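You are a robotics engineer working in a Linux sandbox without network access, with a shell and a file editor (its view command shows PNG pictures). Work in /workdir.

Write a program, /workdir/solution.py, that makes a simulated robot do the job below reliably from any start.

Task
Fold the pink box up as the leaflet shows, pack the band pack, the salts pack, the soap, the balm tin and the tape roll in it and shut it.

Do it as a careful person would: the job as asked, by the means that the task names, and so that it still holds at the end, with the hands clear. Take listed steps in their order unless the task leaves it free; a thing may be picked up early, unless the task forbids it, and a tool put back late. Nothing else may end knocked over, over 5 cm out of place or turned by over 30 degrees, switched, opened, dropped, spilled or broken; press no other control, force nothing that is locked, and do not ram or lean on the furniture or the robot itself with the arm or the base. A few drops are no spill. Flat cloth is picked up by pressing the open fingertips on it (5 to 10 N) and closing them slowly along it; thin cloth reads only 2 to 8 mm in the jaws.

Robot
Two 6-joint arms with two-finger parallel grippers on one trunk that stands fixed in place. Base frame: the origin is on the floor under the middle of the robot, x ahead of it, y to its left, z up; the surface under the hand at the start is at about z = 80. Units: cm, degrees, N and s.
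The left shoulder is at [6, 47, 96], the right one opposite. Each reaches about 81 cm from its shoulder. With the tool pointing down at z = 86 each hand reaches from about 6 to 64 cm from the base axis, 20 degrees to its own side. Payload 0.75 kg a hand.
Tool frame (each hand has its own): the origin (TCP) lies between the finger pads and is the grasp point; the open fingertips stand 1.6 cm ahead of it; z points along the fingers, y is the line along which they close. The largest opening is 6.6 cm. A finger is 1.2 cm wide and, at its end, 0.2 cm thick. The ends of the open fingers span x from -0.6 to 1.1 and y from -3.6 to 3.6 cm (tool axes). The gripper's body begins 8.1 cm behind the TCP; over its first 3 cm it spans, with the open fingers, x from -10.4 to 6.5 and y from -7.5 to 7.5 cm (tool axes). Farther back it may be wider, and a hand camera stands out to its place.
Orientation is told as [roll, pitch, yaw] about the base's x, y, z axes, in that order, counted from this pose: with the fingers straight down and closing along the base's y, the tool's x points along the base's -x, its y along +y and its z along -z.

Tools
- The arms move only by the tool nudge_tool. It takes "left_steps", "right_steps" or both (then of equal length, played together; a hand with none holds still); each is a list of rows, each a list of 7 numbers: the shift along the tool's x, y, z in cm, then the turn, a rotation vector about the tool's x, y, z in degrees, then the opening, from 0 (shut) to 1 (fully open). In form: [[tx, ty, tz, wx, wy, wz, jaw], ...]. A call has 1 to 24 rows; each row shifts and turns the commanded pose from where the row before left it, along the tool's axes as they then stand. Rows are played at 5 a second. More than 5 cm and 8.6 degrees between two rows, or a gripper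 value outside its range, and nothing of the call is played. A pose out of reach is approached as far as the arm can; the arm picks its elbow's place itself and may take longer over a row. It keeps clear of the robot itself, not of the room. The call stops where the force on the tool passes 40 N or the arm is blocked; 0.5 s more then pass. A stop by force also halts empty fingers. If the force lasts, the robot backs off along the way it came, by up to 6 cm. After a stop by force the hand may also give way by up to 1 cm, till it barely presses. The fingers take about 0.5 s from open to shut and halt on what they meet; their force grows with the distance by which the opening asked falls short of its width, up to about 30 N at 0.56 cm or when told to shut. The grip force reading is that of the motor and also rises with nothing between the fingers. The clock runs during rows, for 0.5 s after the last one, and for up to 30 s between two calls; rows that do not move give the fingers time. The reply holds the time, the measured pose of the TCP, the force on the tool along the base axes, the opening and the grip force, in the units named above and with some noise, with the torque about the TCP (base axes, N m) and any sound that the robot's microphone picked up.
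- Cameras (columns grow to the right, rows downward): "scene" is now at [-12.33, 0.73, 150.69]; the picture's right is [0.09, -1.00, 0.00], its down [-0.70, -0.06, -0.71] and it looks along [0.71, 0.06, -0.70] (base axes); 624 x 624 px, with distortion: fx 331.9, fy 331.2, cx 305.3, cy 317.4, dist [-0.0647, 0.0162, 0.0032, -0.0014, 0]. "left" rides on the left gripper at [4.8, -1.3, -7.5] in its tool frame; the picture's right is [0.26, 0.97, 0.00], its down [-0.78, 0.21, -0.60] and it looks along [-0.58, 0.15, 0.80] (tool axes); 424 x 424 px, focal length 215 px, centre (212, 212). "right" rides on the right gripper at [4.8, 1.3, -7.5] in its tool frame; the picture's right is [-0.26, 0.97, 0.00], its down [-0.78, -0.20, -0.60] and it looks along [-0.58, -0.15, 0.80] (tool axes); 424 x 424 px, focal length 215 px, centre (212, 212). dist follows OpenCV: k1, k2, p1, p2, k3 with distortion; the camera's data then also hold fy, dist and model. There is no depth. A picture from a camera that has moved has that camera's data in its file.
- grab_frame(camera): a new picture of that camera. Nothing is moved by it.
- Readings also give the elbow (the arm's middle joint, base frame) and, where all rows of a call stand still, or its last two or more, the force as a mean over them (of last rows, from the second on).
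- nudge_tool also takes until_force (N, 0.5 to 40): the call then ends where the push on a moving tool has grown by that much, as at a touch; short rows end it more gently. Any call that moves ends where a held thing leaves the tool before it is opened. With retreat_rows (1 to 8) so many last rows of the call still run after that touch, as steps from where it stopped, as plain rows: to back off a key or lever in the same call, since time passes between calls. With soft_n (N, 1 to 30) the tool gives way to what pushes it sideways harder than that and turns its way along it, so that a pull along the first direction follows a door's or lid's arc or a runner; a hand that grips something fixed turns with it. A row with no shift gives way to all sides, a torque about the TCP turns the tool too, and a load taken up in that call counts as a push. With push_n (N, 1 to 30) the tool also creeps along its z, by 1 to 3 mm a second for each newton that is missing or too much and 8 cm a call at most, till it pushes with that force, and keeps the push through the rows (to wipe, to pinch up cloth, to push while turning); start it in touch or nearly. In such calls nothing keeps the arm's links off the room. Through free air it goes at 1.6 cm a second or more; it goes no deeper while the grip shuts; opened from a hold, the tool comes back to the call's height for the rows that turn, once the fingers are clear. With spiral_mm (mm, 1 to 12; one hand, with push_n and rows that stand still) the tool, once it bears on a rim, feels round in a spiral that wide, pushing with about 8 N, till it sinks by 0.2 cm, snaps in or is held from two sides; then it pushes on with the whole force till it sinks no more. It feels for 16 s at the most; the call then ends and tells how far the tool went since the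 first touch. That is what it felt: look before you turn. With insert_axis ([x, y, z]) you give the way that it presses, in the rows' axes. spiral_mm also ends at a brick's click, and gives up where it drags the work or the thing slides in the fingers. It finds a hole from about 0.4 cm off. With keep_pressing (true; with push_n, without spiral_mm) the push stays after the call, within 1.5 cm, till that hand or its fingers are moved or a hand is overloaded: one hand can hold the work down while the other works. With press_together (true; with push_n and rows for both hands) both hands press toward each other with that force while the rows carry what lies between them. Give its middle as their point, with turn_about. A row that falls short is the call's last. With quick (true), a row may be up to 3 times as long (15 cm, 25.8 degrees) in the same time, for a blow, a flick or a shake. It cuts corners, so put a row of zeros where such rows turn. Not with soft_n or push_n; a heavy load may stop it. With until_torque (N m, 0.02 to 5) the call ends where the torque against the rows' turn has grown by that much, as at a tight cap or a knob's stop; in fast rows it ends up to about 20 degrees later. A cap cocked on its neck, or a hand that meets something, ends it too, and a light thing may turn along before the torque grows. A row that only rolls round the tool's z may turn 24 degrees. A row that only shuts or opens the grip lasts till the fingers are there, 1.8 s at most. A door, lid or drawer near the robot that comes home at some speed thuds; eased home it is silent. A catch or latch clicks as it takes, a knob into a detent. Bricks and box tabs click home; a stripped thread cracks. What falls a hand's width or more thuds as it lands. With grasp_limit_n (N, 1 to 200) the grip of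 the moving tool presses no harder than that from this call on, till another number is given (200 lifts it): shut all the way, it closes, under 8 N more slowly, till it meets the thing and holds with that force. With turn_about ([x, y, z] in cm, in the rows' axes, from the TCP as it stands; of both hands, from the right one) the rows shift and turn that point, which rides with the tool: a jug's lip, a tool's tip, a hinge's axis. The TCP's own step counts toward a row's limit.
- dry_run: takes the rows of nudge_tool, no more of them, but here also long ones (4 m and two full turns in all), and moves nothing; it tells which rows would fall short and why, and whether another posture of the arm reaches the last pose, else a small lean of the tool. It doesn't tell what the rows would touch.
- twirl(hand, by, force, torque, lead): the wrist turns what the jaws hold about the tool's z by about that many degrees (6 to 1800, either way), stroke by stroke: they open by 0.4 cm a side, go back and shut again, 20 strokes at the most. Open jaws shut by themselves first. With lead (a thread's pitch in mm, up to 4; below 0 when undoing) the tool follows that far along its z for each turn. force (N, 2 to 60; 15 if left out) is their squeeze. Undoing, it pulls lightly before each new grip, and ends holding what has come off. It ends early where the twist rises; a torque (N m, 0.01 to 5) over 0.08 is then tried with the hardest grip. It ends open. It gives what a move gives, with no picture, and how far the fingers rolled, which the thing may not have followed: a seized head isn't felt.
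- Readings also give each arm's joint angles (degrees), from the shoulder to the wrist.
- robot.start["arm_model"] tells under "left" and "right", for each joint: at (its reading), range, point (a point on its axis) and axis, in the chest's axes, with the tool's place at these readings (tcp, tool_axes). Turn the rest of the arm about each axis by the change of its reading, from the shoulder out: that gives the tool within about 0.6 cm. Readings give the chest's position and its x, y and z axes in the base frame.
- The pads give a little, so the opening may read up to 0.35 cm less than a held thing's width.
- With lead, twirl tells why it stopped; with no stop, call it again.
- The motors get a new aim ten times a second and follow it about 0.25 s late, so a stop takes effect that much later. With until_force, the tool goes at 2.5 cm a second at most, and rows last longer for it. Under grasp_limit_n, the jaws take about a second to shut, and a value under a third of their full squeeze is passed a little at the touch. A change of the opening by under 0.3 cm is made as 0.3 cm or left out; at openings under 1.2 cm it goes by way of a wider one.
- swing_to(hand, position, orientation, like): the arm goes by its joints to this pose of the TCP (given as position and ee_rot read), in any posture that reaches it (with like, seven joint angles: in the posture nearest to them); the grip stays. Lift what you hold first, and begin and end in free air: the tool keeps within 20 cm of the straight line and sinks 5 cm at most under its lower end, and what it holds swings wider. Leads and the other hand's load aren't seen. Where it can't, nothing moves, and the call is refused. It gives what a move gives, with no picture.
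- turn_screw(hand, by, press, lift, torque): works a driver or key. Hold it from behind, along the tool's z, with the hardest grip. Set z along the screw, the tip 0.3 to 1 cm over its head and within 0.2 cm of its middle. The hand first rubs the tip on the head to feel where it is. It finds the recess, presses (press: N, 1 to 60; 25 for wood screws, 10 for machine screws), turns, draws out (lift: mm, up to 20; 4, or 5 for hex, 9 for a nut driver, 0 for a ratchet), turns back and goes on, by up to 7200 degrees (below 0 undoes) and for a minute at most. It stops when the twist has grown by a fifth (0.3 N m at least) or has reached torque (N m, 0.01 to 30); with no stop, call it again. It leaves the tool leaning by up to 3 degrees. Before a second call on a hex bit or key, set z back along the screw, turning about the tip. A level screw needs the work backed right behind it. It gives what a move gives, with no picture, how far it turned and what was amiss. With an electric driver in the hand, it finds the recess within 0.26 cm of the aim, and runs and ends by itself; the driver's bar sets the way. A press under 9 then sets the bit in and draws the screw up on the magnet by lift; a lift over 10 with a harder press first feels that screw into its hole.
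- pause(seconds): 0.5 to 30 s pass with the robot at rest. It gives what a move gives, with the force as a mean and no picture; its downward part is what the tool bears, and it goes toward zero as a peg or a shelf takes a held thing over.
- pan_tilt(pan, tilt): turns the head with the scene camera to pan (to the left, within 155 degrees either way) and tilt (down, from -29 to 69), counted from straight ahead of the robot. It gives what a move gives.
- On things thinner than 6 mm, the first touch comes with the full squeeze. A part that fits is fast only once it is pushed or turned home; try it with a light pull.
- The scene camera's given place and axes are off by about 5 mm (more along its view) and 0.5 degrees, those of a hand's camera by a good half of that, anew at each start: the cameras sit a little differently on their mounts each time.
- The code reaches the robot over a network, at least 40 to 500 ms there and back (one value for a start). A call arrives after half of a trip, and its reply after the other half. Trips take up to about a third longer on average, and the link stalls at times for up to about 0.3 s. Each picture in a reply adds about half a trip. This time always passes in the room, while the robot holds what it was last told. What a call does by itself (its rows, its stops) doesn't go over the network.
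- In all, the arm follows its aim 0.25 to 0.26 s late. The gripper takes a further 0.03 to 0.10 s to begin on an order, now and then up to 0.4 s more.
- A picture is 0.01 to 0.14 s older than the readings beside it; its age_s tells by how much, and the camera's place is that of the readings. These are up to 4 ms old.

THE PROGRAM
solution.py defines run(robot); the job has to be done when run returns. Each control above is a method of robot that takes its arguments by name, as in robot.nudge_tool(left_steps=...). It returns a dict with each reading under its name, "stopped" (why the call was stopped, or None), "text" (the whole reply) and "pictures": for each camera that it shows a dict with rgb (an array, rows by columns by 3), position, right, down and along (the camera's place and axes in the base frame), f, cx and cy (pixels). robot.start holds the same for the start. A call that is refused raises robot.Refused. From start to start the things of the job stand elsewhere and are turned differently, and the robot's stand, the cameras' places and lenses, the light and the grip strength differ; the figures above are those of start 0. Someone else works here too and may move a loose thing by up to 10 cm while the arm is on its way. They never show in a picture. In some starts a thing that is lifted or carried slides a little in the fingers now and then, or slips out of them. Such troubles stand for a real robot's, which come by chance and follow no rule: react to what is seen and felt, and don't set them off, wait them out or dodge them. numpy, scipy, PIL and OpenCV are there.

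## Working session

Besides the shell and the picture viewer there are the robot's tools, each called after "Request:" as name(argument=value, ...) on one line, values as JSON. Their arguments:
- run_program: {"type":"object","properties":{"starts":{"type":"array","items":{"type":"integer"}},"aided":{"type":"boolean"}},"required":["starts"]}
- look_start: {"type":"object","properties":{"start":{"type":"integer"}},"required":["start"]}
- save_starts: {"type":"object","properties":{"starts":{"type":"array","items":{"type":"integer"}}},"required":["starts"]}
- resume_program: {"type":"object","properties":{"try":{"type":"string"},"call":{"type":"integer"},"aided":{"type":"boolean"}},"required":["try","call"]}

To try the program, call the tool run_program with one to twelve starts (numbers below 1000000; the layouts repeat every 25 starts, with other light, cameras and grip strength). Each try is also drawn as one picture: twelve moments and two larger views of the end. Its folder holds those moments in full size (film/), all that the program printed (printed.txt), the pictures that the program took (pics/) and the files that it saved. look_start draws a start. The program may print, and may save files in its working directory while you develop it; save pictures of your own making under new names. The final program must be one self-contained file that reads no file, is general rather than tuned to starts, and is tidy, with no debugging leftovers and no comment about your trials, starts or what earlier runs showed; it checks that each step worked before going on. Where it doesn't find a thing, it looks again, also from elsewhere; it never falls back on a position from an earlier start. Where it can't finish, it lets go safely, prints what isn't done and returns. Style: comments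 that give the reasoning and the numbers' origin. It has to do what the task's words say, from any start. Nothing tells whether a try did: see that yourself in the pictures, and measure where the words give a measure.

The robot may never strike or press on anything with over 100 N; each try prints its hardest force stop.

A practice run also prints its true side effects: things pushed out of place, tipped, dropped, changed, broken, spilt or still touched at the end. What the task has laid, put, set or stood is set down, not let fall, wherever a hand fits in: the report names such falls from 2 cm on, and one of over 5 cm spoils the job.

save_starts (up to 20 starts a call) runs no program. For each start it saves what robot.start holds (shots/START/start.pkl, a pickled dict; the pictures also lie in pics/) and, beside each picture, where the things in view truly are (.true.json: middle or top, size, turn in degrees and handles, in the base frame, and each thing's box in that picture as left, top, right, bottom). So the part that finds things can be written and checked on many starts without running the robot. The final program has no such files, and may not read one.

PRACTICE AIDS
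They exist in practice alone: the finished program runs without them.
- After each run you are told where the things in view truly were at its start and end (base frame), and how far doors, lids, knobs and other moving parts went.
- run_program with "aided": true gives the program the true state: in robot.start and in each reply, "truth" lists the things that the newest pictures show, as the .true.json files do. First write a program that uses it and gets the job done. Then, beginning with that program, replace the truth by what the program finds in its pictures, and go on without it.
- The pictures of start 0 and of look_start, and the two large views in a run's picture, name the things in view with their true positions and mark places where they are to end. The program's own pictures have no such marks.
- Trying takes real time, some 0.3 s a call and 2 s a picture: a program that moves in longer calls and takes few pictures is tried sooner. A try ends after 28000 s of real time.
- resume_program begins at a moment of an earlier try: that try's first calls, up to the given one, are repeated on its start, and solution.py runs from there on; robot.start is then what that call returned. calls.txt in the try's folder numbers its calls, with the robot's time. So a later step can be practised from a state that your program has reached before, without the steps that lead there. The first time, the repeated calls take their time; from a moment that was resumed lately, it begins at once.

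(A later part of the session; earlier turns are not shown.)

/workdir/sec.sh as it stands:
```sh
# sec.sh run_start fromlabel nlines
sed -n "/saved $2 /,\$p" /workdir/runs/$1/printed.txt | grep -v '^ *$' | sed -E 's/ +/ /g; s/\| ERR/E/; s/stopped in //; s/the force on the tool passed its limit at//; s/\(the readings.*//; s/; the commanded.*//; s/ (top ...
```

```bash
cd /workdir && grep -h -E '^ +(tucked|down err.*lid|back up)' runs/08[0128]_*/printed.txt | sed -E 's/ +/ /g; s/(side|backE|wing|frontE)[-+]=[0-9]+//g' | sort | cut -c1-110 | awk '{k=$1; if (k=="back") {match($0,/lid=[0-9]+/); printf "%s ", substr($0,RSTART,RLENGTH)} else print}' | cut -c1-220; echo; sh sec.sh 088_start207 wing+ 14;  echo --- 117; sh sec.sh 088_start117 ears- 34
```

```text
lid=10 lid=10 lid=10 lid=10 lid=41 lid=11 lid=11 lid=10 lid=12 lid=10 lid=10 lid=12 lid=10 lid=11 lid=10 lid=10 lid=10 lid=10 lid=8 lid=11  down err [ 0.1 -0. 0.2] w5.4/5.5 gf 0.2 F [10 -9 0] [40.1, 22.7] top=91 flap=89 
 down err [ 0.1 0.3 -0.2] w5.4/5.5 gf 0.7 F [ 9 -6 -1] [40.9, 26.1] top=94 flap=89 lid=91  back=89 
 down err [ 0.2 -0. 0.4] w5.5/5.5 gf 0.7 F [ 9 -6 -1] [40.7, 28.0] top=95 flap=90 inner=84 lid=89 
 down err [ 0.2 -0.1 0.4] w5.3/5.5 gf 0.3 F [10 -7 0] [40.9, 22.0] top=92 flap=91 lid=88 back=89
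 down err [ 0.2 -0.1 0.9] w5.6/5.5 gf 0.4 F [ 9 -7 2] [40.4, 25.4] top=93 flap=47 lid=85  back=90
 down err [ 0.2 0.2 -0.2] w5.5/5.5 gf 0.1 F [ 8 -7 0] [40.7, 23.2] top=91 flap=88 lid=91   back=88
 down err [ 0.3 -0.3 1.2] w5.5/5.5 gf 0.2 F [ 8 -7 2] [40.3, 22.4] flap=58 top=92 lid=83 back=90
 down err [ 0.4 0.2 -0.1] w5.5/5.5 gf 0.4 F [ 8 -7 0] [41.3, 22.6] top=92 flap=88 lid=91 back=88
 down err [-0. 0.1 0.1] w5.5/5.5 gf 0.1 F [ 9 -8 -1] [40.4, 21.7] top=92 flap=90 lid=90  back=88
 down err [-0. 0.1 0.2] w5.4/5.5 gf 0.2 F [ 8 -8 -2] [40.0, 21.5] top=92 flap=90 lid=89 back=88
 down err [-0. 0.1 0.4] w5.4/5.5 gf 0.3 F [ 7 -7 0] [40.5, 22.3] top=91 flap=94 lid=86 back=91
 down err [-0.1 0.3 -0.1] w5.5/5.5 gf 0.6 F [ 9 -8 0] [40.7, 22.2] top=92 flap=88 lid=92 back=88
 down err [0. 0. 0.1] w5.5/5.5 gf 0.1 F [10 -8 -2] [40.4, 22.0] top=94 flap=89 lid=90 back=88
 down err [0. 0.2 0. ] w5.5/5.5 gf 0.1 F [ 9 -8 -1] [40.5, 22.1] top=93 flap=90 lid=90 back=89
 down err [0.2 0.1 0.1] w5.4/5.5 gf 0.2 F [ 9 -8 -1] [39.6, 22.3] top=95 flap=91 lid=89 back=89
 down err [0.2 0.1 0.6] w5.5/5.5 gf 0.4 F [ 8 -7 0] [39.5, 22.4] top=92 flap=91 lid=88 back=88
 down err [0.3 0.3 0.5] w5.4/5.5 gf 0.1 F [ 7 -7 -1] [40.0, 22.0] top=92 flap=93 lid=87 back=90
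 down err [0.4 0.2 1. ] w5.5/5.5 gf 0.2 F [ 8 -6 0] [40.9, 26.5] top=93 flap=92 lid=86 back=88
 down err [0.6 0. 2.9] w5.4/5.5 gf 1.0 F [-2 1 22] [40.5, 27.2] flap=91 top=95 lid=74 back=91
 tucked err [ 0. -0.7 0.9] w3.2/3.1 gf 0.7 F [-9 12 1] [39.7, 26.2] flap=88 top=95 inner=84 lid=79  
 tucked err [ 0. 0.2 -0.3] w3.1/3.1 gf 3.8 F [-10 14 2] [40.5, 22.1] flap=122 top=93 lid=81 back=88
 tucked err [ 0. 0.2 -0.4] w3.0/3.1 gf 4.0 F [-9 13 2] [40.8, 22.1] flap=115 top=92 lid=83 back=87
 tucked err [ 0.1 -0. -0. ] w3.0/3.1 gf 4.4 F [-9 12 1] [40.4, 21.4] flap=121 top=92 lid=77  back=91
 tucked err [ 0.1 -0.1 -0. ] w3.0/3.1 gf 3.3 F [-9 11 2] [40.5, 21.8] flap=117 top=94 lid=77 back=91
 tucked err [ 0.1 -0.1 -0.3] w3.0/3.1 gf 3.9 F [-9 11 1] [40.3, 22.2] flap=112 top=92 lid=81 back=86
 tucked err [ 0.1 -0.7 0.8] w2.9/3.1 gf 1.0 F [-10 10 3] [39.6, 26.8] flap=91 top=95 inner=84 lid=79    
 tucked err [ 0.1 0. -0.1] w3.0/3.1 gf 3.3 F [-9 12 2] [40.1, 21.3] flap=116 top=92 lid=80 back=88
 tucked err [ 0.1 0.2 -0.4] w3.1/3.1 gf 4.1 F [-7 9 2] [40.9, 26.0] flap=118 top=94 lid=82  back=88 
 tucked err [ 0.2 -0.1 0.1] w3.0/3.1 gf 3.6 F [-8 10 2] [40.8, 26.5] flap=124 top=93 lid=78 back=89
 tucked err [ 0.2 -0.7 0.7] w3.2/3.1 gf 0.5 F [-9 11 0] [39.5, 27.9] flap=89 top=95 inner=84 lid=79    
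 tucked err [ 0.3 -0. -0.2] w3.0/3.1 gf 3.8 F [-8 12 2] [41.3, 22.5] flap=115 top=92 lid=82 back=87
 tucked err [ 0.3 -0. -0.3] w2.9/3.1 gf 4.0 F [-9 11 2] [40.8, 22.4] flap=115 top=91 lid=82  back=87 
 tucked err [ 0.3 -0.1 0.2] w3.0/3.1 gf 3.1 F [-8 11 1] [39.6, 22.3] flap=113 top=92 lid=79 back=88
 tucked err [ 0.3 0.1 -0.3] w3.1/3.1 gf 4.0 F [-8 12 1] [39.7, 22.3] flap=120 top=95 lid=81 back=88
 tucked err [ 0.5 -0. 0.9] w3.2/3.1 gf 6.9 F [-12 14 10] [40.4, 25.4] flap=84 top=93 lid=77  back=88
 tucked err [-0. -0.3 -0.1] w2.9/3.1 gf 1.4 F [-6 7 2] [40.7, 28.0] flap=95 top=95 inner=84 lid=82 
 tucked err [-0.1 -0.1 -0.4] w2.9/3.1 gf 4.5 F [-9 14 2] [40.0, 22.5] flap=119 top=91 lid=80  back=90
 tucked err [-0.1 -0.6 0.8] w3.2/3.1 gf 1.8 F [-9 12 2] [39.7, 24.5] flap=86 top=95 inner=84 lid=79 
 tucked err [-0.1 -0.6 1. ] w3.0/3.1 gf 2.6 F [-11 12 4] [39.6, 25.4] flap=88 top=95 inner=84 lid=79  
 tucked err [-0.2 -0.6 0.8] w3.0/3.1 gf 2.2 F [-8 11 1] [39.9, 22.4] flap=111 top=95 inner=84 lid=78 back=86
 tucked err [0. 0. 0.] w5.2/3.1 gf 1.5 F [ 7 -10 3] [43.4, 21.6] lid=62 flap=67  top=93  back=68 
 tucked err [0. 0.1 0. ] w2.9/3.1 gf 3.8 F [-9 9 2] [40.0, 27.4] flap=126 top=95 lid=76 back=91
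 tucked err [0. 0.2 0. ] w3.1/3.1 gf 3.6 F [-7 10 2] [40.0, 21.8] flap=121 top=92 lid=77 back=91
 tucked err [0.1 0.1 0.9] w3.2/3.1 gf 5.3 F [-7 7 14] [39.7, 29.3] flap=88 top=95 inner=84 lid=77   
 tucked err [0.2 0.1 0.2] w2.9/3.1 gf 4.0 F [-8 10 1] [40.5, 22.1] flap=123 top=91 lid=75 back=91
 tucked err [0.2 0.2 0. ] w3.0/3.1 gf 3.7 F [-10 13 1] [40.9, 21.9] flap=125 top=92 lid=76 back=91
 tucked err [1.1 0.5 3. ] w3.7/3.1 gf 12.3 F [-12 18 30] [43.8, 18.8] lid=63 flap=60   top=93  back=70 

look 455 l s279/297 h78/82 box [39.4 24. ] 0.5 ([0.3 0.1]) flap=-0 E 
 pinch tilt -2.7 slid 0.82 spare -0.06 dz 0.03 err [-0.2 0.3 0. ] w5.5/6.6 gf 8.8 F [ 4 7 32] [39.2, 24.3] 
 stroke 0>63 press 21/13 err [-0.1 -0.4 -0.5] w3.5/4.6 gf 0.0 F [-14 4 18] [39.2, 24.3] 
look 466 l s281/298 h77/84 box [39.6 24.2] -0.0 ([0.3 0. ]) flap=1 E 
 pinch tilt -3.3 slid 1.59 spare -0.76 dz 0.18 err [-0.2 0.7 -0. ] w4.8/6.6 gf 8.3 F [ 2 9 25] [39.3, 24.5] 
 stroke 0>63 press 22/13 err [ 0.1 0.1 -0.1] w3.9/3.9 gf 5.8 F [-11 9 18] [39.3, 24.2] flap=48
look 477 l s280/301 h78/81 box [39.4 23.7] -0.5 ([0.3 0.1]) flap=15 E 
 pinch tilt 1.0 slid 0.01 spare -0.24 dz 0.05 err [-0.2 -0.5 -0. ] w5.8/6.6 gf 9.8 F [ 2 -2 31] [39.1, 23.6] flap=21
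 stroke 15>92 press 15/13 err [-0.1 -0.2 -0.4] w3.1/3.9 gf 1.1 F [-8 5 15] [39.1, 23.6] flap=112
 sync l
look 491 l s264/284 h63/66 box [39.3 23.3] -1.1 ([0.2 0. ]) flap=59 E 
== saved flap call 491 t 963.2
look 494 l s144/167 h37/48 box [39.2 23.4] -1.1 ([0.1 0.1]) E
--- 117
look 212 l s271/295 h72/80 box [42. 22.4] 1.2 ([0.1 0.7]) side-=73 E 
look 219 l s254/266 h87/99 box [39.6 23.3] -0.7 ([0.2 0.7]) side-=89 E 
look 222 l s291/311 h92/117 box [39.6 23.3] -0.4 ([0.2 0.7]) E 
 pinch tilt -2.7 slid 0.63 spare -0.43 dz -0.01 err [-0.1 -0.2 -0. ] w5.6/6.6 gf 9.7 F [-6 3 22] [39.3, 22.3] 
 stroke 0>49 press 23/14 err [-0.1 0.5 -0.4] w4.0/5.1 gf 0.1 F [-1 -1 14] [39.4, 22.3] 
look 233 l s286/314 h87/110 box [39.7 23. ] -0.8 ([0.2 0.7]) E 
 pinch tilt -3.3 slid 1.13 spare -0.91 dz 0.11 err [ 0.1 -0.3 -0.1] w5.2/6.6 gf 10.3 F [-2 -2 18] [39.5, 22.3] 
 stroke 0>49 press 24/14 err [-0.1 0.1 -0.1] w5.0/4.7 gf 5.9 F [ 6 -10 16] [39.6, 22.6] inner=22 top=20
look 244 l s280/316 h81/99 box [39.7 23.3] -1.6 ([0.1 0.7]) E 
 pinch tilt -3.3 slid 1.13 spare -0.85 dz 0.12 err [ 0. -0.2 -0.1] w5.2/6.6 gf 10.0 F [ 6 -8 22] [39.6, 22.5]
 stroke 0>49 press 24/14 err [-0.1 0.1 -0.1] w4.9/4.7 gf 5.0 F [ 6 -9 17] [39.6, 22.8] inner=25 top=26
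look 255 l s278/315 h82/101 box [39.8 23.6] -1.8 ([0.2 0.7]) top=14 E
 pinch tilt 1.0 slid -0.01 spare -0.04 dz -0.07 err [-0.1 0.5 -0. ] w6.0/6.6 gf 9.7 F [ 1 -3 27] [39.6, 22.9]
 stroke 14>70 press 16/14 err [-0. -0.2 0. ] w5.1/5.2 gf 4.8 F [ 4 -10 18] [39.7, 23.1] inner=37 top=34
look 265 l s291/314 h78/99 box [39.8 24.8] -1.9 ([0.1 0.7]) top=25 E inner=-14 top=12
 pinch tilt 1.0 slid 0.00 spare -0.06 dz -0.06 err [-0.1 0.7 -0. ] w6.0/6.6 gf 10.1 F [-4 7 26] [39.7, 24.1] inner=14 top=13
 stroke 25>88 press 16/14 err [ 0. 0.3 -0.3] w3.8/4.7 gf 0.1 F [ 3 -4 19] [39.7, 24.1] inner=71 top=35
look 274 l s268/284 h80/110 box [39.8 25. ] -1.9 ([0.1 0.6]) top=50 E inner=-38 top=33
 stroke 50>148 press 16/14 err [0.1 0.1 0.1] w1.3/1.3 gf 5.3 F [-1 -2 21] [39.7, 24.4] inner=130 top=34 frontE+=82 frontE-=82
look 282 l s271/293 h70/93 box [39.9 25.2] -1.8 ([0.2 0.7]) E inner=-74 top=67
== saved inner call 282 t 620.2
look 285 l s197/229 h69/93 box [39.9 25.1] -2.0 ([0.2 0.6]) side-=87 E inner=-74 top=68
look 292 l s212/244 h73/94 box [39.6 23.4] -0.4 ([0.2 0.6]) side-=87 E inner=-74 top=68
look 295 l s281/302 h76/106 box [39.6 23.5] -0.1 ([0.2 0.7]) front=-0 side+=75 side-=91 E inner=-74 top=68
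 pinch tilt -2.7 slid 0.24 spare 0.18 dz 0.05 err [-0.1 -0. 0. ] w6.2/6.6 gf 10.3 F [ 0 -2 22] [39.4, 22.9] top=17 inner=74
 stroke 0>49 press 23/14 err [-0.2 0.1 -0.1] w5.3/5.7 gf 8.8 F [ 3 -7 10] [39.4, 23.6] front=38 inner=77 top=24 frontE-=82 side-=86 backE+=77
look 304 l s301/319 h67/103 box [39.7 24.5] -0.8 ([0.2 0.7]) front=15 side+=78 side-=85 E inner=-75 top=68
 pinch tilt 1.0 slid 0.02 spare -0.04 dz 0.00 err [-0.2 0.2 0. ] w6.0/6.6 gf 9.6 F [ 2 -4 28] [39.5, 24.0] top=17 inner=75 backE+=77
 stroke 15>71 press 16/14 err [-0. -0.3 0.1] w5.2/5.2 gf 4.3 F [ 3 -9 18] [39.5, 24.0] front=68 top=18 inner=75 frontE+=83 frontE-=86 backE+=77
look 314 l s286/312 h59/91 box [39.8 25.4] -1.0 ([0.2 0.7]) front=29 side+=74 side-=83 E inner=-75 top=68
 pinch tilt 1.0 slid 0.01 spare -1.19 dz -0.03 err [-0. 1. -0.1] w4.9/6.6 gf 8.4 F [ 2 2 34] [39.6, 24.7] front=48 top=17 inner=75 side+=76 backE+=77
 stroke 45>88 press 16/14 err [ 0. 0.1 -0. ] w4.3/4.5 gf 1.6 F [ 2 -5 19] [39.6, 24.8] front=91 top=18 inner=72 frontE+=94 frontE-=97 side+=79 backE+=
look 324 l s263/273 h40/45 box [39.9 26.1] -0.7 ([0.3 0.8]) front=46 side+=80 side-=82 E inner=-72 top=68
```

```bash
cd /workdir && ls && wc -l src/*.py && cat mk.sh final.py sec.sh ed.py
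```

```text
__pycache__
dev.py
e.py
ed.py
f.py
final.py
fl.py
flat.sh
geo.py
idn.py
last.sh
lastn.sh
lay.py
lk.py
lr.py
mk.sh
mont.py
pics
plot.py
rect.py
rect2.py
runs
sec.sh
seq.py
shots
solution.py
src
src_ctx10
src_ctx11
src_ctx12
src_ctx13
src_ctx14
src_ctx7
src_ctx9
start0
t1.py
t2.py
t_d2.py
t_delta.py
t_force.py
t_g2.py
t_look.py
t_m.py
t_mount.py
t_mount2.py
t_mount3.py
t_r.py
t_reach.py
t_rep.py
t_sim.py
v
zerr.py
    59 src/00_head.py
   329 src/10_arm.py
   111 src/20_model.py
   356 src/30_vision.py
   132 src/35_goods.py
   138 src/40_moves.py
    32 src/45_look.py
   479 src/50_job.py
   190 src/55_pack.py
   127 src/57_lid.py
    71 src/58_main.py
    16 src/60_run.py
    22 src/dbg.py
    83 src/dev_job.py
    20 src/e1.py
    19 src/e2.py
    23 src/e3.py
    58 src/exp_base.py
    46 src/kin.py
    33 src/lib0.py
    24 src/x1.py
    36 src/x10.py
    10 src/x11.py
    28 src/x12.py
    28 src/x13.py
    28 src/x13_lid_ok.py
    33 src/x14.py
    37 src/x15.py
     4 src/x16.py
    37 src/x17.py
    45 src/x2.py
    11 src/x20.py
    15 src/x21.py
    33 src/x22.py
    14 src/x23.py
     3 src/x24.py
    34 src/x3.py
    12 src/x4.py
     6 src/x5.py
    25 src/x6.py
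    19 src/x7.py
    36 src/x8.py
    11 src/x9.py
  2873 total
cd /workdir; cat src/[0-5]*.py src/dbg.py src/dev_job.py src/$1.py > solution.py; echo "TO = '${2:-shut}'" >> solution.py; python3 -m py_compile solution.py
import glob,re,py_compile
s=''.join(open(f).read() for f in sorted(glob.glob('/workdir/src/[0-6]*.py')))
s=re.sub(r'(?m)^ *self\.(trace|looked)\(.*\n','',s)
s=re.sub(r'\n{4,}','\n\n\n',s)
open('/workdir/solution.py','w').write(s); py_compile.compile('/workdir/solution.py',doraise=True); print(s.count('\n'),'lines')
# sec.sh run_start fromlabel nlines
sed -n "/saved $2 /,\$p" /workdir/runs/$1/printed.txt | grep -v '^ *$' | sed -E 's/ +/ /g; s/\| ERR/E/; s/stopped in //; s/the force on the tool passed its limit at//; s/\(the readings.*//; s/; the commanded.*//; s/ (top|inner)=(-?[0-9]|8[3-9]|9[0-6])\b//g' | cut -c1-150 | sed -n "2,$3p"
def sub(f, *pairs):
    p='/workdir/src/'+f; s=open(p).read()
    for a,b in zip(pairs[::2],pairs[1::2]):
        assert s.count(a)==1,(f,s.count(a),a[:70])
        s=s.replace(a,b)
    open(p,'w').write(s)
```

```bash
cd /workdir && cat src/50_job.py
```

```text
# ---------------------------------------------------------------- the job

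PRESS = 12.0        # N on the fingertip that holds the card down
CLEAR = TABLE + 9   # fingertips this high pass over every wall but the upright lid
GENTLE = 8.0        # N on the goods: their cartons are light
CARRY = 6.5         # cm that a carried thing is lifted: the walls are 5 cm high
# On a flat panel the outer fingertip has to hover below the card's face, whose height makes 2.6
# degrees across the jaws. The hand's tilt is known to a degree only, so several dips are tried;
# with the deeper ones, where that tip may stick on the bench, it is set some cm nearer the edge.
DIPS = ((-2.7, 0.0), (-3.3, 0.2), (-2.9, 0.15), (-3.6, 0.2), (-2.2, 0.0))
PARKED = Pose([30, -35, 105], DOWN, OPEN)
# The creases as the rolled front wall holds them.
LOCKED = {"side-": 90, "side+": 90, "front ear-": 90, "front ear+": 90, "front": 90, "top": 85, "inner": 95}


class Job:
    def __init__(self, robot):
        self.robot = robot
        self.left, self.right = Arm(robot, "left"), Arm(robot, "right")
        self.left.other, self.right.other = self.right, self.left
        self.box, self.head, self.handover, self.locked = None, None, None, False
        self.goods = make_goods()

    # ------------------------------------------------------------ looking

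    def view(self, arm=None):
        name = arm.name if arm else "scene"
        picture = self.robot.grab_frame(camera=name)["pictures"][name]
        if arm and len(arm.sights) < 8 and arm.width > OPEN - 0.08:
            arm.mount = find_mount(View(picture, arm))
        view = View(picture, arm)
        # How far the camera may be off, in degrees and cm; a first sight of the box narrows it.
        off = (1.5 if arm.sights else 4.0, 0.3) if arm else (0.05, 0.05) if self.head else (0.4, 0.5)
        view.spread = np.repeat([math.radians(off[0]), off[1]], 3)
        if self.head and not arm:
            view.given = view.p, view.R = self.head
            view.pivot = view.p
        return view

    def look(self, arm, hinges=None):
        """Measure the box, and with it where the hand truly is. hinges is as for survey."""
        hinges = hinges or {}
        if arm.adrift:
            arm.find_command()
        for attempt in range(4):
            # One picture hardly tells a shift of the hand from a turn, so the shift must not build up.
            arm.offset = arm.stand + 0.6 * (arm.offset - arm.stand)
            scene, close = self.view(), self.view(arm)
            box = survey(scene, close, self.box, hinges)
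            lenient = 0.06 * attempt
            good = scene.found > (0.68 - lenient) * scene.shown and close.found > max(14, (0.52 - lenient) * close.shown)
            self.looked(arm, scene, close, box, hinges, good)
            if good:
                self.box, self.head = box, (scene.p, scene.R)
                arm.sight(close.pivot, rot(close.correction()[0]) @ arm.pose().R)
            arm.goal = arm.pose().but(gap=arm.goal.gap)
            if good:
                return
            arm.move(arm.goal.but(3 * Z), rest=3)       # more of the box shows from higher up
        raise Trouble("the box does not look as it should")

    def find_box(self):
        for arm in (self.left, self.right):
            arm.mount = find_mount(View(self.robot.start["pictures"][arm.name], arm))
        self.right.travel(PARKED, 100)
        self.box = find_blank(self.view(), Box(45, 25, 0), range(-180, 180, 3))
        self.look(self.left)

    # ------------------------------------------------------------ folding

    def across(self, name, side=1, lean=0.0, beyond=0.0):
        """The section through the middle of a crease, or of a line so far beyond it."""
        panel = PANELS[name]
        R, t = self.box.frames()[panel.parent]
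        middle = panel.pivot + beyond * panel.out
        if name.startswith("wing"):
            middle[1] = 22.2        # the wing's edge is straight only from 18.3 to 26.1
        return Section(R @ middle + t, R @ panel.out, side, lean)

    def grasp_for(self, name, tilts):
        """Side and lean with which the arm gets through the tilts at its ease."""
        def merit(grasp):
            section = self.across(name, *grasp)
            ease = self.left.ease([section.pinning(1.5, t, 6.0, 0) for t in tilts])
            return min(ease, 8) - abs(grasp[1]) / 5 + ease / 100
        return max(((side, lean) for side in (1, -1) for lean in (0, 14, -14, 24, -24)), key=merit)

    def at_stake(self, name):
        """The creases that work on this one may bend, with the angles that they may be at."""
        angle, sides = self.box.angle, ("side-", "side+")
        hinges = {name: (-45, 112) if "ear" in name else (max(0.0, angle[name] - 35), 112)}
        if name in sides and angle[name] > 25 > angle["front ear" + name[-1]]:
            # A side that is bent right over presses its ears backward.
            hinges.update({ear + name[-1]: (-45, 0) for ear in ("front ear", "back ear")})
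        elif "ear" in name and not self.locked:
            hinges = {"side" + name[-1]: (50, 100), **hinges}
        elif name == "front":
            # The wall pushes on the ears, and they on the sides.
            hinges = {**dict.fromkeys(sides, (55, 100)), **hinges}
        return hinges

    def check_still_at(self, station):
        if np.linalg.norm(self.box.p - station.p) > 3.5 or abs(self.box.yaw - station.yaw) > 12:
            raise Trouble("the box has crept away")

    def stroke(self, section, length, start, end, inset, hold, knack):
        """One pinch of a panel between its edge and the card inside its crease.

        knack holds what the strokes before it have taught: how many have slipped off the
        flat panel, how much harder than usual to press, and how hard to pinch (N).
        """
        arm = self.left
        # Pictures don't tell a few degrees from none; taking the panel for flat does no harm.
        flat = start < 13
        start, (tilt, inward) = (0.0, DIPS[knack["slips"] % len(DIPS)]) if flat else (start, (1.0, 0.0))
        # Joint friction adds to the push as the arm stretches, and takes from it as it draws in.
        drawing = section.out @ unit((section.origin - arm.chain.shoulder) * vec(1, 1, 0))
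        steady = 13 + 2 * drawing + min(0.0, knack["harder"]) / 2
        firm = 19.5 + 4 * drawing + knack["harder"] if flat else steady + 2
        inset = min(inset, OPEN - 0.55 - length * cos(start) - CARD / 2 * sin(start), 1.5 if flat else OPEN)
        steps = stroke_path(length, inset, start, end, tilt, 44 if flat else 53)
        section.origin -= section.out * inward
        # The outer finger comes down well outside the panel, and then moves in.
        wide = min(1.2, max(0.0, inset - 0.6)) if start > 35 else 2.0
        arm.move(section.pose(wide - inset, 6.5, tilt, OPEN), section.pose(wide - inset, 1.6, tilt, OPEN),
                 section.pose(-inset, 1.1, tilt, OPEN))
        arm.settle(0.12 if start < 20 else 0.25, 2, free=start < 20)
        done = arm.move(*ramp(arm.goal, section.pinning(inset, tilt, OPEN, PRESS), 3))
        # The touch tells the card's height better than the camera: 3 mm make some 15 N.
        higher = np.clip(arm.pose().tip[2] - arm.goal.tip[2], -0.4, 0.4) * Z
        section.origin += higher
        arm.goal = arm.goal.but(higher)
        spare = slid = 0.0
        if done and not steps[0][3]:
            # The jaws close till the outer finger has the edge, and tell where it lies.
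            before, pinned, squeeze = arm.pose(), arm.goal.but(press=steady + 4), OPEN - steps[0][2] + 1.4
            done = arm.move(pinned, pinned.but(squeeze=squeeze), rest=4, grasp_limit_n=12)
            for _ in range(2):
                if done and flat and arm.width > steps[0][2] + 0.25:
                    tilt += 0.7     # the outer fingertip has stuck on the bench, short of the edge
                    done = arm.move(section.pinning(inset, tilt, OPEN, pinned.press, squeeze), rest=3)
            now = arm.pose()
            slid = (now.tip - before.tip) @ section.out + (before.gap - now.gap) / 2
            spare = now.gap - steps[0][2]
            self.trace("pinch tilt %.1f slid %.2f spare %.2f dz %.2f" % (tilt, slid, spare, section.origin[2] - TABLE))
            section.origin += section.out * ((now.tip - section.origin) @ section.out - now.gap / 2 + inset)
            if done:
                arm.goal = section.pinning(inset, tilt, now.gap, pinned.press, 1.0)
            if flat and spare < -1.2:
                # The outer fingertip went over the card.
                knack["slips"] += 1
                steps = []
            elif start > 20 and spare < -1.0:
                # The edge slides on the finger already, and the panel has risen.
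                start = math.degrees(math.acos(cos(start) + (spare + 0.3) / length))
                steps, spare = stroke_path(length, inset, start, end, tilt, 53, True), 0.0
        if done and steps:
            # While the edge is locked on the finger the jaws keep their force; once it slides,
            # they have to close in step with the arm.
            path = [section.pinning(inset, t, gap + (0 if sliding else spare), np.interp(t, (22, 40), (firm, steady)),
                                    0.1 if sliding else 0.7 if angle - t > 28 else 1.2)
                    for angle, t, gap, sliding in steps]
            # A fresh crease is at its stiffest just before it yields, at about 15 degrees.
            rows = [pose for a, b, step in zip(path, path[1:], steps) for pose in ramp(a, b, 1 + (step[0] < 25))]
            if flat and knack["pinch"] < 11:
                done, rows = arm.move(*rows[:3], speed=6.5, grasp_limit_n=11), rows[3:]
            pinch = min(knack["pinch"], 11 if flat else 8) if start < 25 else 11
            done = done and arm.move(*rows, speed=6.5, grasp_limit_n=pinch)
            if done and hold:
                arm.wait(hold)
            self.trace("stroke %.0f>%.0f press %.0f/%.0f" % (start, steps[-1][0], firm, steady))
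            # The panel is eased back to rest while the blank is still held, or it would jump.
            lost = done and arm.width < path[-1].gap - 1.0
            reached = np.argmin([np.linalg.norm(pose.tip - arm.goal.tip) for pose in path])
            back = [section.pinning(inset, t, min(OPEN, gap + 0.4), 4) for angle, t, gap, _ in steps[reached::-1]
                    if angle > spring_back(steps[reached][0]) - 7 and not lost]
            slack = arm.goal.but(press=4)
            arm.move(slack, *(ramp(slack, back[1], 3) + back[2:] if len(back) > 1 else []), speed=7)
            if lost and flat:
                knack.update(slips=knack["slips"] + 1, harder=min(3, knack["harder"] + 1), pinch=knack["pinch"] + 0.5)
        knack["harder"] -= 3 * (not done and knack["harder"] > -8)
        # Jaws that open while tilted would drive the lower finger into the bench: lift first.
        lifted = arm.goal.but(0.8 * Z, gap=arm.width, press=0.0, squeeze=0.0)
        arm.move(*ramp(arm.goal.but(gap=arm.width, squeeze=0.0), lifted, 2),
                 lifted.but(1.5 * Z, gap=min(OPEN, arm.width + 1.5)), section.pose(-inset, 7.5, 0, OPEN))

    def fold(self, name, least, end, hold=3.0):
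        """Fold a panel till it stays at least so far up, bending it to end for that.

        The card keeps about 0.55 of a fold, and 0.6 of one that is held for some seconds.
        """
        arm = self.left
        crease, hinges, beyond = name, [name], 0.0
        length = PANELS[name].length
        inset = length + 0.2
        if name == "inner":         # the two creases of the wall's top act as one between them
            crease, hinges, beyond, length, inset = "top", ["top", "inner"], 0.33, 5.1, 4.0
        elif name == "front":       # the bent top of the wall serves as its edge
            length, inset = 5.1, 2.0
        elif name.startswith("wing"):       # farther in, the outer fingertip may slip over the edge
            inset = length - 0.35
        grasp, station = self.grasp_for(crease, range(-3, 58, 10)), self.box
        # Close to the flap, too few edges show to aim by.
        lookout = (-8, 15) if name == "flap" else (-2, 7.5)
        knack, near_misses = dict(slips=0, harder=1.0, pinch=11.0), 0
        if name == "inner":
            # The crease that yields first takes the whole bend. It has to be the one next to
            # the front wall, and a hard pinch would buckle the other.
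            knack["pinch"] = 6.5
        for attempt in range(16):
            if name == "flap" or attempt == 0:
                arm.travel(self.across(crease, *grasp, beyond).pose(*lookout, 0, OPEN), CLEAR)
            self.look(arm, self.at_stake(crease))
            angle = max(0.0, sum(self.box.angle[h] for h in hinges))
            # More strokes add next to nothing once two have gone the whole way.
            if angle >= least or angle >= least - 4 and near_misses >= 1:
                return
            near_misses += angle >= least - 6
            self.check_still_at(station)
            self.stroke(self.across(crease, *grasp, beyond), length, angle, end, inset,
                        hold if angle > 22 else 0, knack)
        raise Trouble("the %s panel would not fold" % name)

    def fold_ear(self, name, least):
        """One fingertip pins the floor in the corner and the other swings the ear round it."""
        arm = self.left
        sx, sy = (1 if name[-1] == "+" else -1), (1 if name.startswith("back") else -1)

        def path():
            along, inward = self.box.R @ vec(0, -sy, 0), self.box.R @ vec(-sx, 0, 0)
            # The pinning finger also backs the side wall: were that to lean in, the ear
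            # would dig into the floor. The finger widens by 2.3 cm toward the camera,
            # which faces the robot, so at the far wall it stands closer and leans.
            side = 1 if np.cross(-along, Z) @ (self.box.R @ X) < 0 else -1
            a, b, lean = (3.4, 1.2, 7.0 * sy) if sx > 0 else (3.4, 1.7, 0.0)
            swing = ((55, 6.5), (32, 6.5), (10, 6.5), (-10, 6.1), (-28, 5.3), (-44, 4.2),
                     (-56, 3.0), (-62, 1.7), (-64, 0.4))
            if self.box.angle[name] > 62:
                # To go farther, the ear has to pass the pin, and ends at the finger's back.
                a, b, lean = 3.6, 5.8, 0.0
                swing = ((16, 6.5), (24, 5.1), (38, 3.9), (56, 3.1), (74, 2.8), (84, 2.7))
            pin = self.box.at(sx * HALF_X, sy * EAR_Y) + a * along + b * inward
            return [Section(pin, -cos(t) * along - sin(t) * inward, side, lean).pinning(0, 3, gap, 14)
                    for t, gap in swing]

        station = self.box
        for _ in range(5):
            arm.travel(path()[0].but(7 * Z, press=0), TABLE + 7)
            self.look(arm, self.at_stake(name))
            self.check_still_at(station)
            if self.box.angle[name] >= least:
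                return
            poses = path()
            arm.move(poses[0].but(6 * Z, press=0), poses[0].but(0.8 * Z, press=0))
            done = arm.move(*ramp(arm.goal, poses[0], 2), *poses[1:], speed=6, rest=10, grasp_limit_n=9)
            self.trace("ear")
            if done:
                arm.move(*[p.but(press=4) for p in poses[-2:-5:-1]])
            arm.move(arm.goal.but(0.6 * Z, press=0), arm.goal.but(7 * Z, press=0))
            arm.grip(OPEN)
        raise Trouble("the %s would not fold" % name)

    def raise_front(self):
        """Raise the front wall and lay its inner wall over the ears.

        The wall springs back, so the right hand holds it up, with the inner wall half
        over, till the left hand has come from pinning the floor and squeezes it home.
        """
        left, right = self.left, self.right

        def vee(wall, gap, up, off, press=0.0):
            """The lower fingertip is on the wall's outer face, so far up it."""
            lower = vec(0, CARD / 2) + up * heading(wall) + (CARD / 2 + off) * heading(wall - 90)
            return self.at_front(-8.5, side).pose(*(lower - gap * heading(tilt)), tilt, gap, press)

        side = -1
        for tilt in (-42, -46, -50, -54):       # a flatter hand reaches farther
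            if right.ease([vee(45, OPEN, 3.8, 0), vee(90, 2, 3.8, 0)]) > 4:
                break
        self.pin_floor(-5.5, 3.5)       # in line with the push, or the box would swing round the pin
        wall = min(self.box.angle["front"] + 1, 60)
        if not right.sights:
            # The first sight is taken from where the whole box shows.
            facing = self.box.R @ turn(Z, 70) @ turn(Y, -15) @ DOWN
            right.travel(right.in_reach(Pose(self.box.at(-7, -16, 11), facing, OPEN), 2), TABLE + 11)
            self.look(right)
        right.travel(vee(wall, OPEN, 9.5, 2.6), TABLE + 8)
        self.look(right)
        right.move(vee(wall, 3.7, 6.5, 1.2))
        right.settle(0.2, 3)
        # The upper fingertip keeps the inner wall well above the ears: on them, it would drag them along.
        push = [vee(wall, 3.7, 4.7, 1.1), vee(wall, 3.7, 4.2, 0.5)] + [vee(a, 3.7, 4.2, 0) for a in np.linspace(wall, 90, 6)]
        beyond = 0.0
        for _ in range(4):
            done = right.move(*push, speed=4, rest=2)
            # The inner wall lies about level, however far the front wall has come.
            wall = self.likeliest_front([dict(front=a, top=level - a, inner=0) for a in range(51, 97, 2)
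                                         for level in (160, 170, 180)])["front"]
            self.trace("wall up %d" % wall, right)
            if wall > 86 or not done:
                break
            # The hand bends under the push, by up to a centimetre that its readings don't show.
            beyond += min(0.6, 3.5 * cos(wall))
            push = [vee(90, 3.7, 4.2, -beyond)]
        if wall < 76 or right.width > right.goal.gap + 0.7:
            raise Trouble("the front wall would not come up")
        for up, press in ((3.7, 0), (3.0, 3), (2.3, 3)):
            right.move(vee(90, 2.8, up, 0.1 - beyond + 0.4 * (not done), press), speed=2, rest=2)
        self.trace("half over", right)

    def pin_floor(self, x, y):
        arm = self.left
        arm.travel(Pose(self.box.at(x, y, 8), self.box.R @ DOWN, 3.0), CLEAR)
        for press in (PRESS + 3, PRESS, PRESS - 3):
            self.look(arm, self.at_stake("front"))
            pin = Pose(self.box.at(x, y, CARD), self.box.R @ DOWN, 3.0, press)
            arm.move(pin.but(0.8 * Z, press=0))
            arm.settle(0.15, 2)
            if arm.move(*ramp(arm.goal, pin, 3)):
                return
            arm.move(pin.but(8 * Z, press=0))
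        raise Trouble("the floor could not be pinned")

    def likeliest_front(self, guesses):
        """Which of some angles the front wall's creases are at, seen with the head alone."""
        scene, wall = self.view(), moved_by(["front"])
        self.box = fit([scene], self.box, slide=2, spin=4, reach=(10, 6, 3, 2, 2), only=~wall)
        return max(guesses, key=lambda angles: likeness([scene], self.box.copy(**angles), wall))

    def roll_inner(self):
        """Swing the inner wall down between the jaws, with the outer finger at the wall's top."""
        left, right = self.left, self.right

        def cage(touch, tilt, slack=0.0, press=0.0, squeeze=0.0):
            gap = (vec(CARD / 2, WALL + CARD / 2) - touch) @ heading(tilt) + slack
            return self.at_front(8.0).pose(*touch, tilt, gap, press, squeeze)

        def on_face(inner, reach):
            return front_profile(90, inner, reach)[2]

        pin, left.clicks, right.clicks = left.goal, 0, 0
        left.move(*ramp(pin, pin.but(0.8 * Z, press=0), 2), pin.but(8.5 * Z, press=0))
        wide = cage(on_face(200, 3.1), 4, 2.2)
        left.move(wide.but(3.5 * Z))
        left.settle(0.15)
        straddles = left.move(wide, speed=6, grasp_limit_n=200)
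        self.trace("straddled")
        # The fingertip passes the edge upright: on a tilted finger the edge would stick.
        foot, tilt = vec(-2.7, 0.45), 3
        if straddles:
            left.move(*ramp(wide, cage(on_face(204, 3.1), 4, 0.5), 3), cage(on_face(216, 3.2), 4, 0.3),
                      cage(on_face(230, 3.4), 4), cage(on_face(244, 3.6), 4), cage(foot, tilt, press=3), speed=2, rest=2)
        self.trace("240")
        if left.pose().tip[2] > TABLE + 2.1:
            raise Trouble("the inner wall would not come down")
        right.move(right.goal.but(self.box.R @ -Y * 0.5, press=0, gap=4.0))
        right.move(right.goal.but(-8 * right.goal.R[:, 2]))
        # From 247 degrees on the tabs scrape over the floor and have to lift the wall's top.
        # That takes a push at the very edge, slanting upward, and some seconds.
        for slant in (14, -4, 20, -10, 14):
            left.move(cage(foot, tilt), cage(foot, slant), speed=3)     # a tight grip would tilt the box along
            tilt, pose = slant, cage(vec(-0.8, 0.5), slant, squeeze=0.7)
            left.move(pose.but(gap=max(pose.gap, 0.9)), rest=4)
            for _ in range(4 if slant > 0 else 1):
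                self.trace("squeezed %d" % tilt)
                if left.width > left.goal.gap + 0.1:
                    left.wait(2.5)
            if left.width < left.goal.gap + 0.1:
                break
            foot[0] = (4.3 * sin(tilt) - left.width - 0.3) / cos(tilt)
        left.move(cage(vec(-0.8, 0.9), 0, squeeze=0.9), speed=3, rest=8)
        self.trace("upright")
        left.move(left.goal.but(gap=3.5, squeeze=0), rest=2)
        left.move(left.goal.but(7 * Z))
        left.grip(OPEN)
        right.travel(PARKED, 100)
        # Without a click the wall may stand on its tabs, or have sprung back.
        sprung = [dict(front=a, top=85, inner=15) for a in range(10, 75, 4)]
        angles = LOCKED if left.clicks + right.clicks else self.likeliest_front([LOCKED] + sprung)
        self.box.angle.update(angles)
        if angles is not LOCKED:
            raise Trouble("the front wall has sprung back")

    def roll_front(self):
        if self.box.angle["inner"] < 60:
            if self.box.angle["front"] < 30:
                self.fold("front", 38, 88)
            self.raise_front()
            self.roll_inner()
        self.click_tabs()
        self.box.angle.update(LOCKED)
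        self.locked = True

    def at_front(self, x, side=1):
        return Section(self.box.at(x, FRONT_Y), self.box.R @ -Y, side)

    def click_tabs(self):
        """Press the double wall's top down, which drives the tabs through their slots."""
        arm = self.left
        for attempt in range(3):
            if attempt:
                # The tabs stand on the floor beside the slots: squeeze the wall's foot again.
                foot = self.at_front(6 if attempt == 2 else -6).pose(-0.8, 1.0, 0, 1.0)
                wide = foot.but(self.box.R @ Y * 0.8, gap=5.5)
                arm.travel(wide, TABLE + 8)
                arm.move(foot.but(squeeze=1.0), foot.but(-0.4 * Z, squeeze=1.0), speed=2, rest=8, grasp_limit_n=200)
                self.trace("tab")
                arm.move(foot.but(gap=4.0), rest=2)
                arm.move(arm.goal.but(7 * Z), arm.goal.but(7 * Z, gap=OPEN))

            def on_top(z, press=0.0):
                return Pose(self.box.at(0, FRONT_Y + 0.4, WALL + CARD + z), self.box.R @ turn(Z, 90) @ DOWN, OPEN, press)

            arm.travel(on_top(4), TABLE + 8)
            self.look(arm, {"front": (30, 95)})
            if self.box.angle["front"] < 80:
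                self.box.angle.update(top=85, inner=15)
                break
            arm.move(on_top(0.7))
            arm.settle(0.15, 2)
            arm.move(*ramp(arm.goal, on_top(0, PRESS), 4), rest=10)
            self.trace("top pressed")
            arm.move(*ramp(arm.goal, on_top(0.7), 2), on_top(4))
            if self.left.clicks + self.right.clicks:
                return
        raise Trouble("the front wall did not lock")

    def drag(self, x, y, yaw):
        """Slide the blank, with both fingertips pressed on its floor."""
        arm = self.left
        arm.travel(Pose(self.box.at(0, 0, 7), self.box.R @ DOWN, OPEN), TABLE + 7)
        self.look(arm)
        start = Pose(self.box.at(0, 0, CARD), self.box.R @ DOWN, OPEN, 8)
        arm.move(start.but(0.8 * Z, press=0))
        arm.move(*ramp(arm.goal, start, 2), start.but(tip=vec(x, y, TABLE + CARD), R=turn(Z, yaw) @ DOWN), speed=5)
        self.trace("dragged")
        arm.move(arm.goal.but(7 * Z, press=0))
        self.box = self.box.moved(x, y, yaw)
        self.look(arm)

    def place(self, x, y, yaw):
        """Move the box by its near side wall."""
        arm = self.left
        goal = Box(x, y, yaw)

        def holding(box, side):
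            return Section(box.at(-HALF_X, 0), box.R @ -X, side).pose(0, 2.8, 0, 0)

        side = max((1, -1), key=lambda s: arm.ease([holding(b, s) for b in (self.box, goal)]))
        arm.travel(holding(self.box, side).but(5 * Z, gap=OPEN), CLEAR)
        self.look(arm, {} if self.locked else {"side-": (50, 105)})
        start, end = holding(self.box, side), holding(goal, side)
        lean = self.box.R @ -X * 3.8 * cos(self.box.angle["side-"])
        arm.move(start.but(lean + 3.5 * Z, gap=5), start.but(lean, gap=5))
        arm.move(start, speed=4, rest=4, grasp_limit_n=14)
        # Lifted a little, the box rubs on the bench with its own weight only.
        arm.move(start.but(0.6 * Z), end.but(0.6 * Z), end, speed=6)
        arm.settle(0.3, 1, free=False)
        lean = goal.R @ -X * 3.8 * cos(self.box.angle["side-"])
        arm.move(end.but(lean, gap=5), speed=4)
        arm.move(end.but(lean + 5 * Z, gap=5), end.but(5 * Z, gap=OPEN))
        self.box.p, self.box.R = goal.p, goal.R
        self.look(arm, {} if self.locked else {"side-": (50, 105)})

    def straighten(self, name):
        """Push a side wall upright, with the floor pinned: its crease's friction keeps it there."""
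        if self.box.angle[name] > 86:
            return
        arm = self.left
        side = self.grasp_for(name, [3])[0]
        arm.travel(self.across(name, side).pose(-2.8, 8, 0, OPEN), CLEAR)
        self.look(arm, self.at_stake(name))
        section = self.across(name, side)
        arm.move(section.pose(-2.8, 1.1, 4, OPEN))
        arm.move(*ramp(arm.goal, section.pinning(2.8, 4, OPEN, 9), 2), section.pinning(2.8, 4, 2.6, 9), speed=3,
                 rest=5, grasp_limit_n=6)
        self.trace("straight")
        arm.move(section.pinning(2.8, 4, 5.0, 4), section.pose(-2.8, 1.1, 4, OPEN), section.pose(-2.8, 8, 0, OPEN))
        self.look(arm, self.at_stake(name))
```

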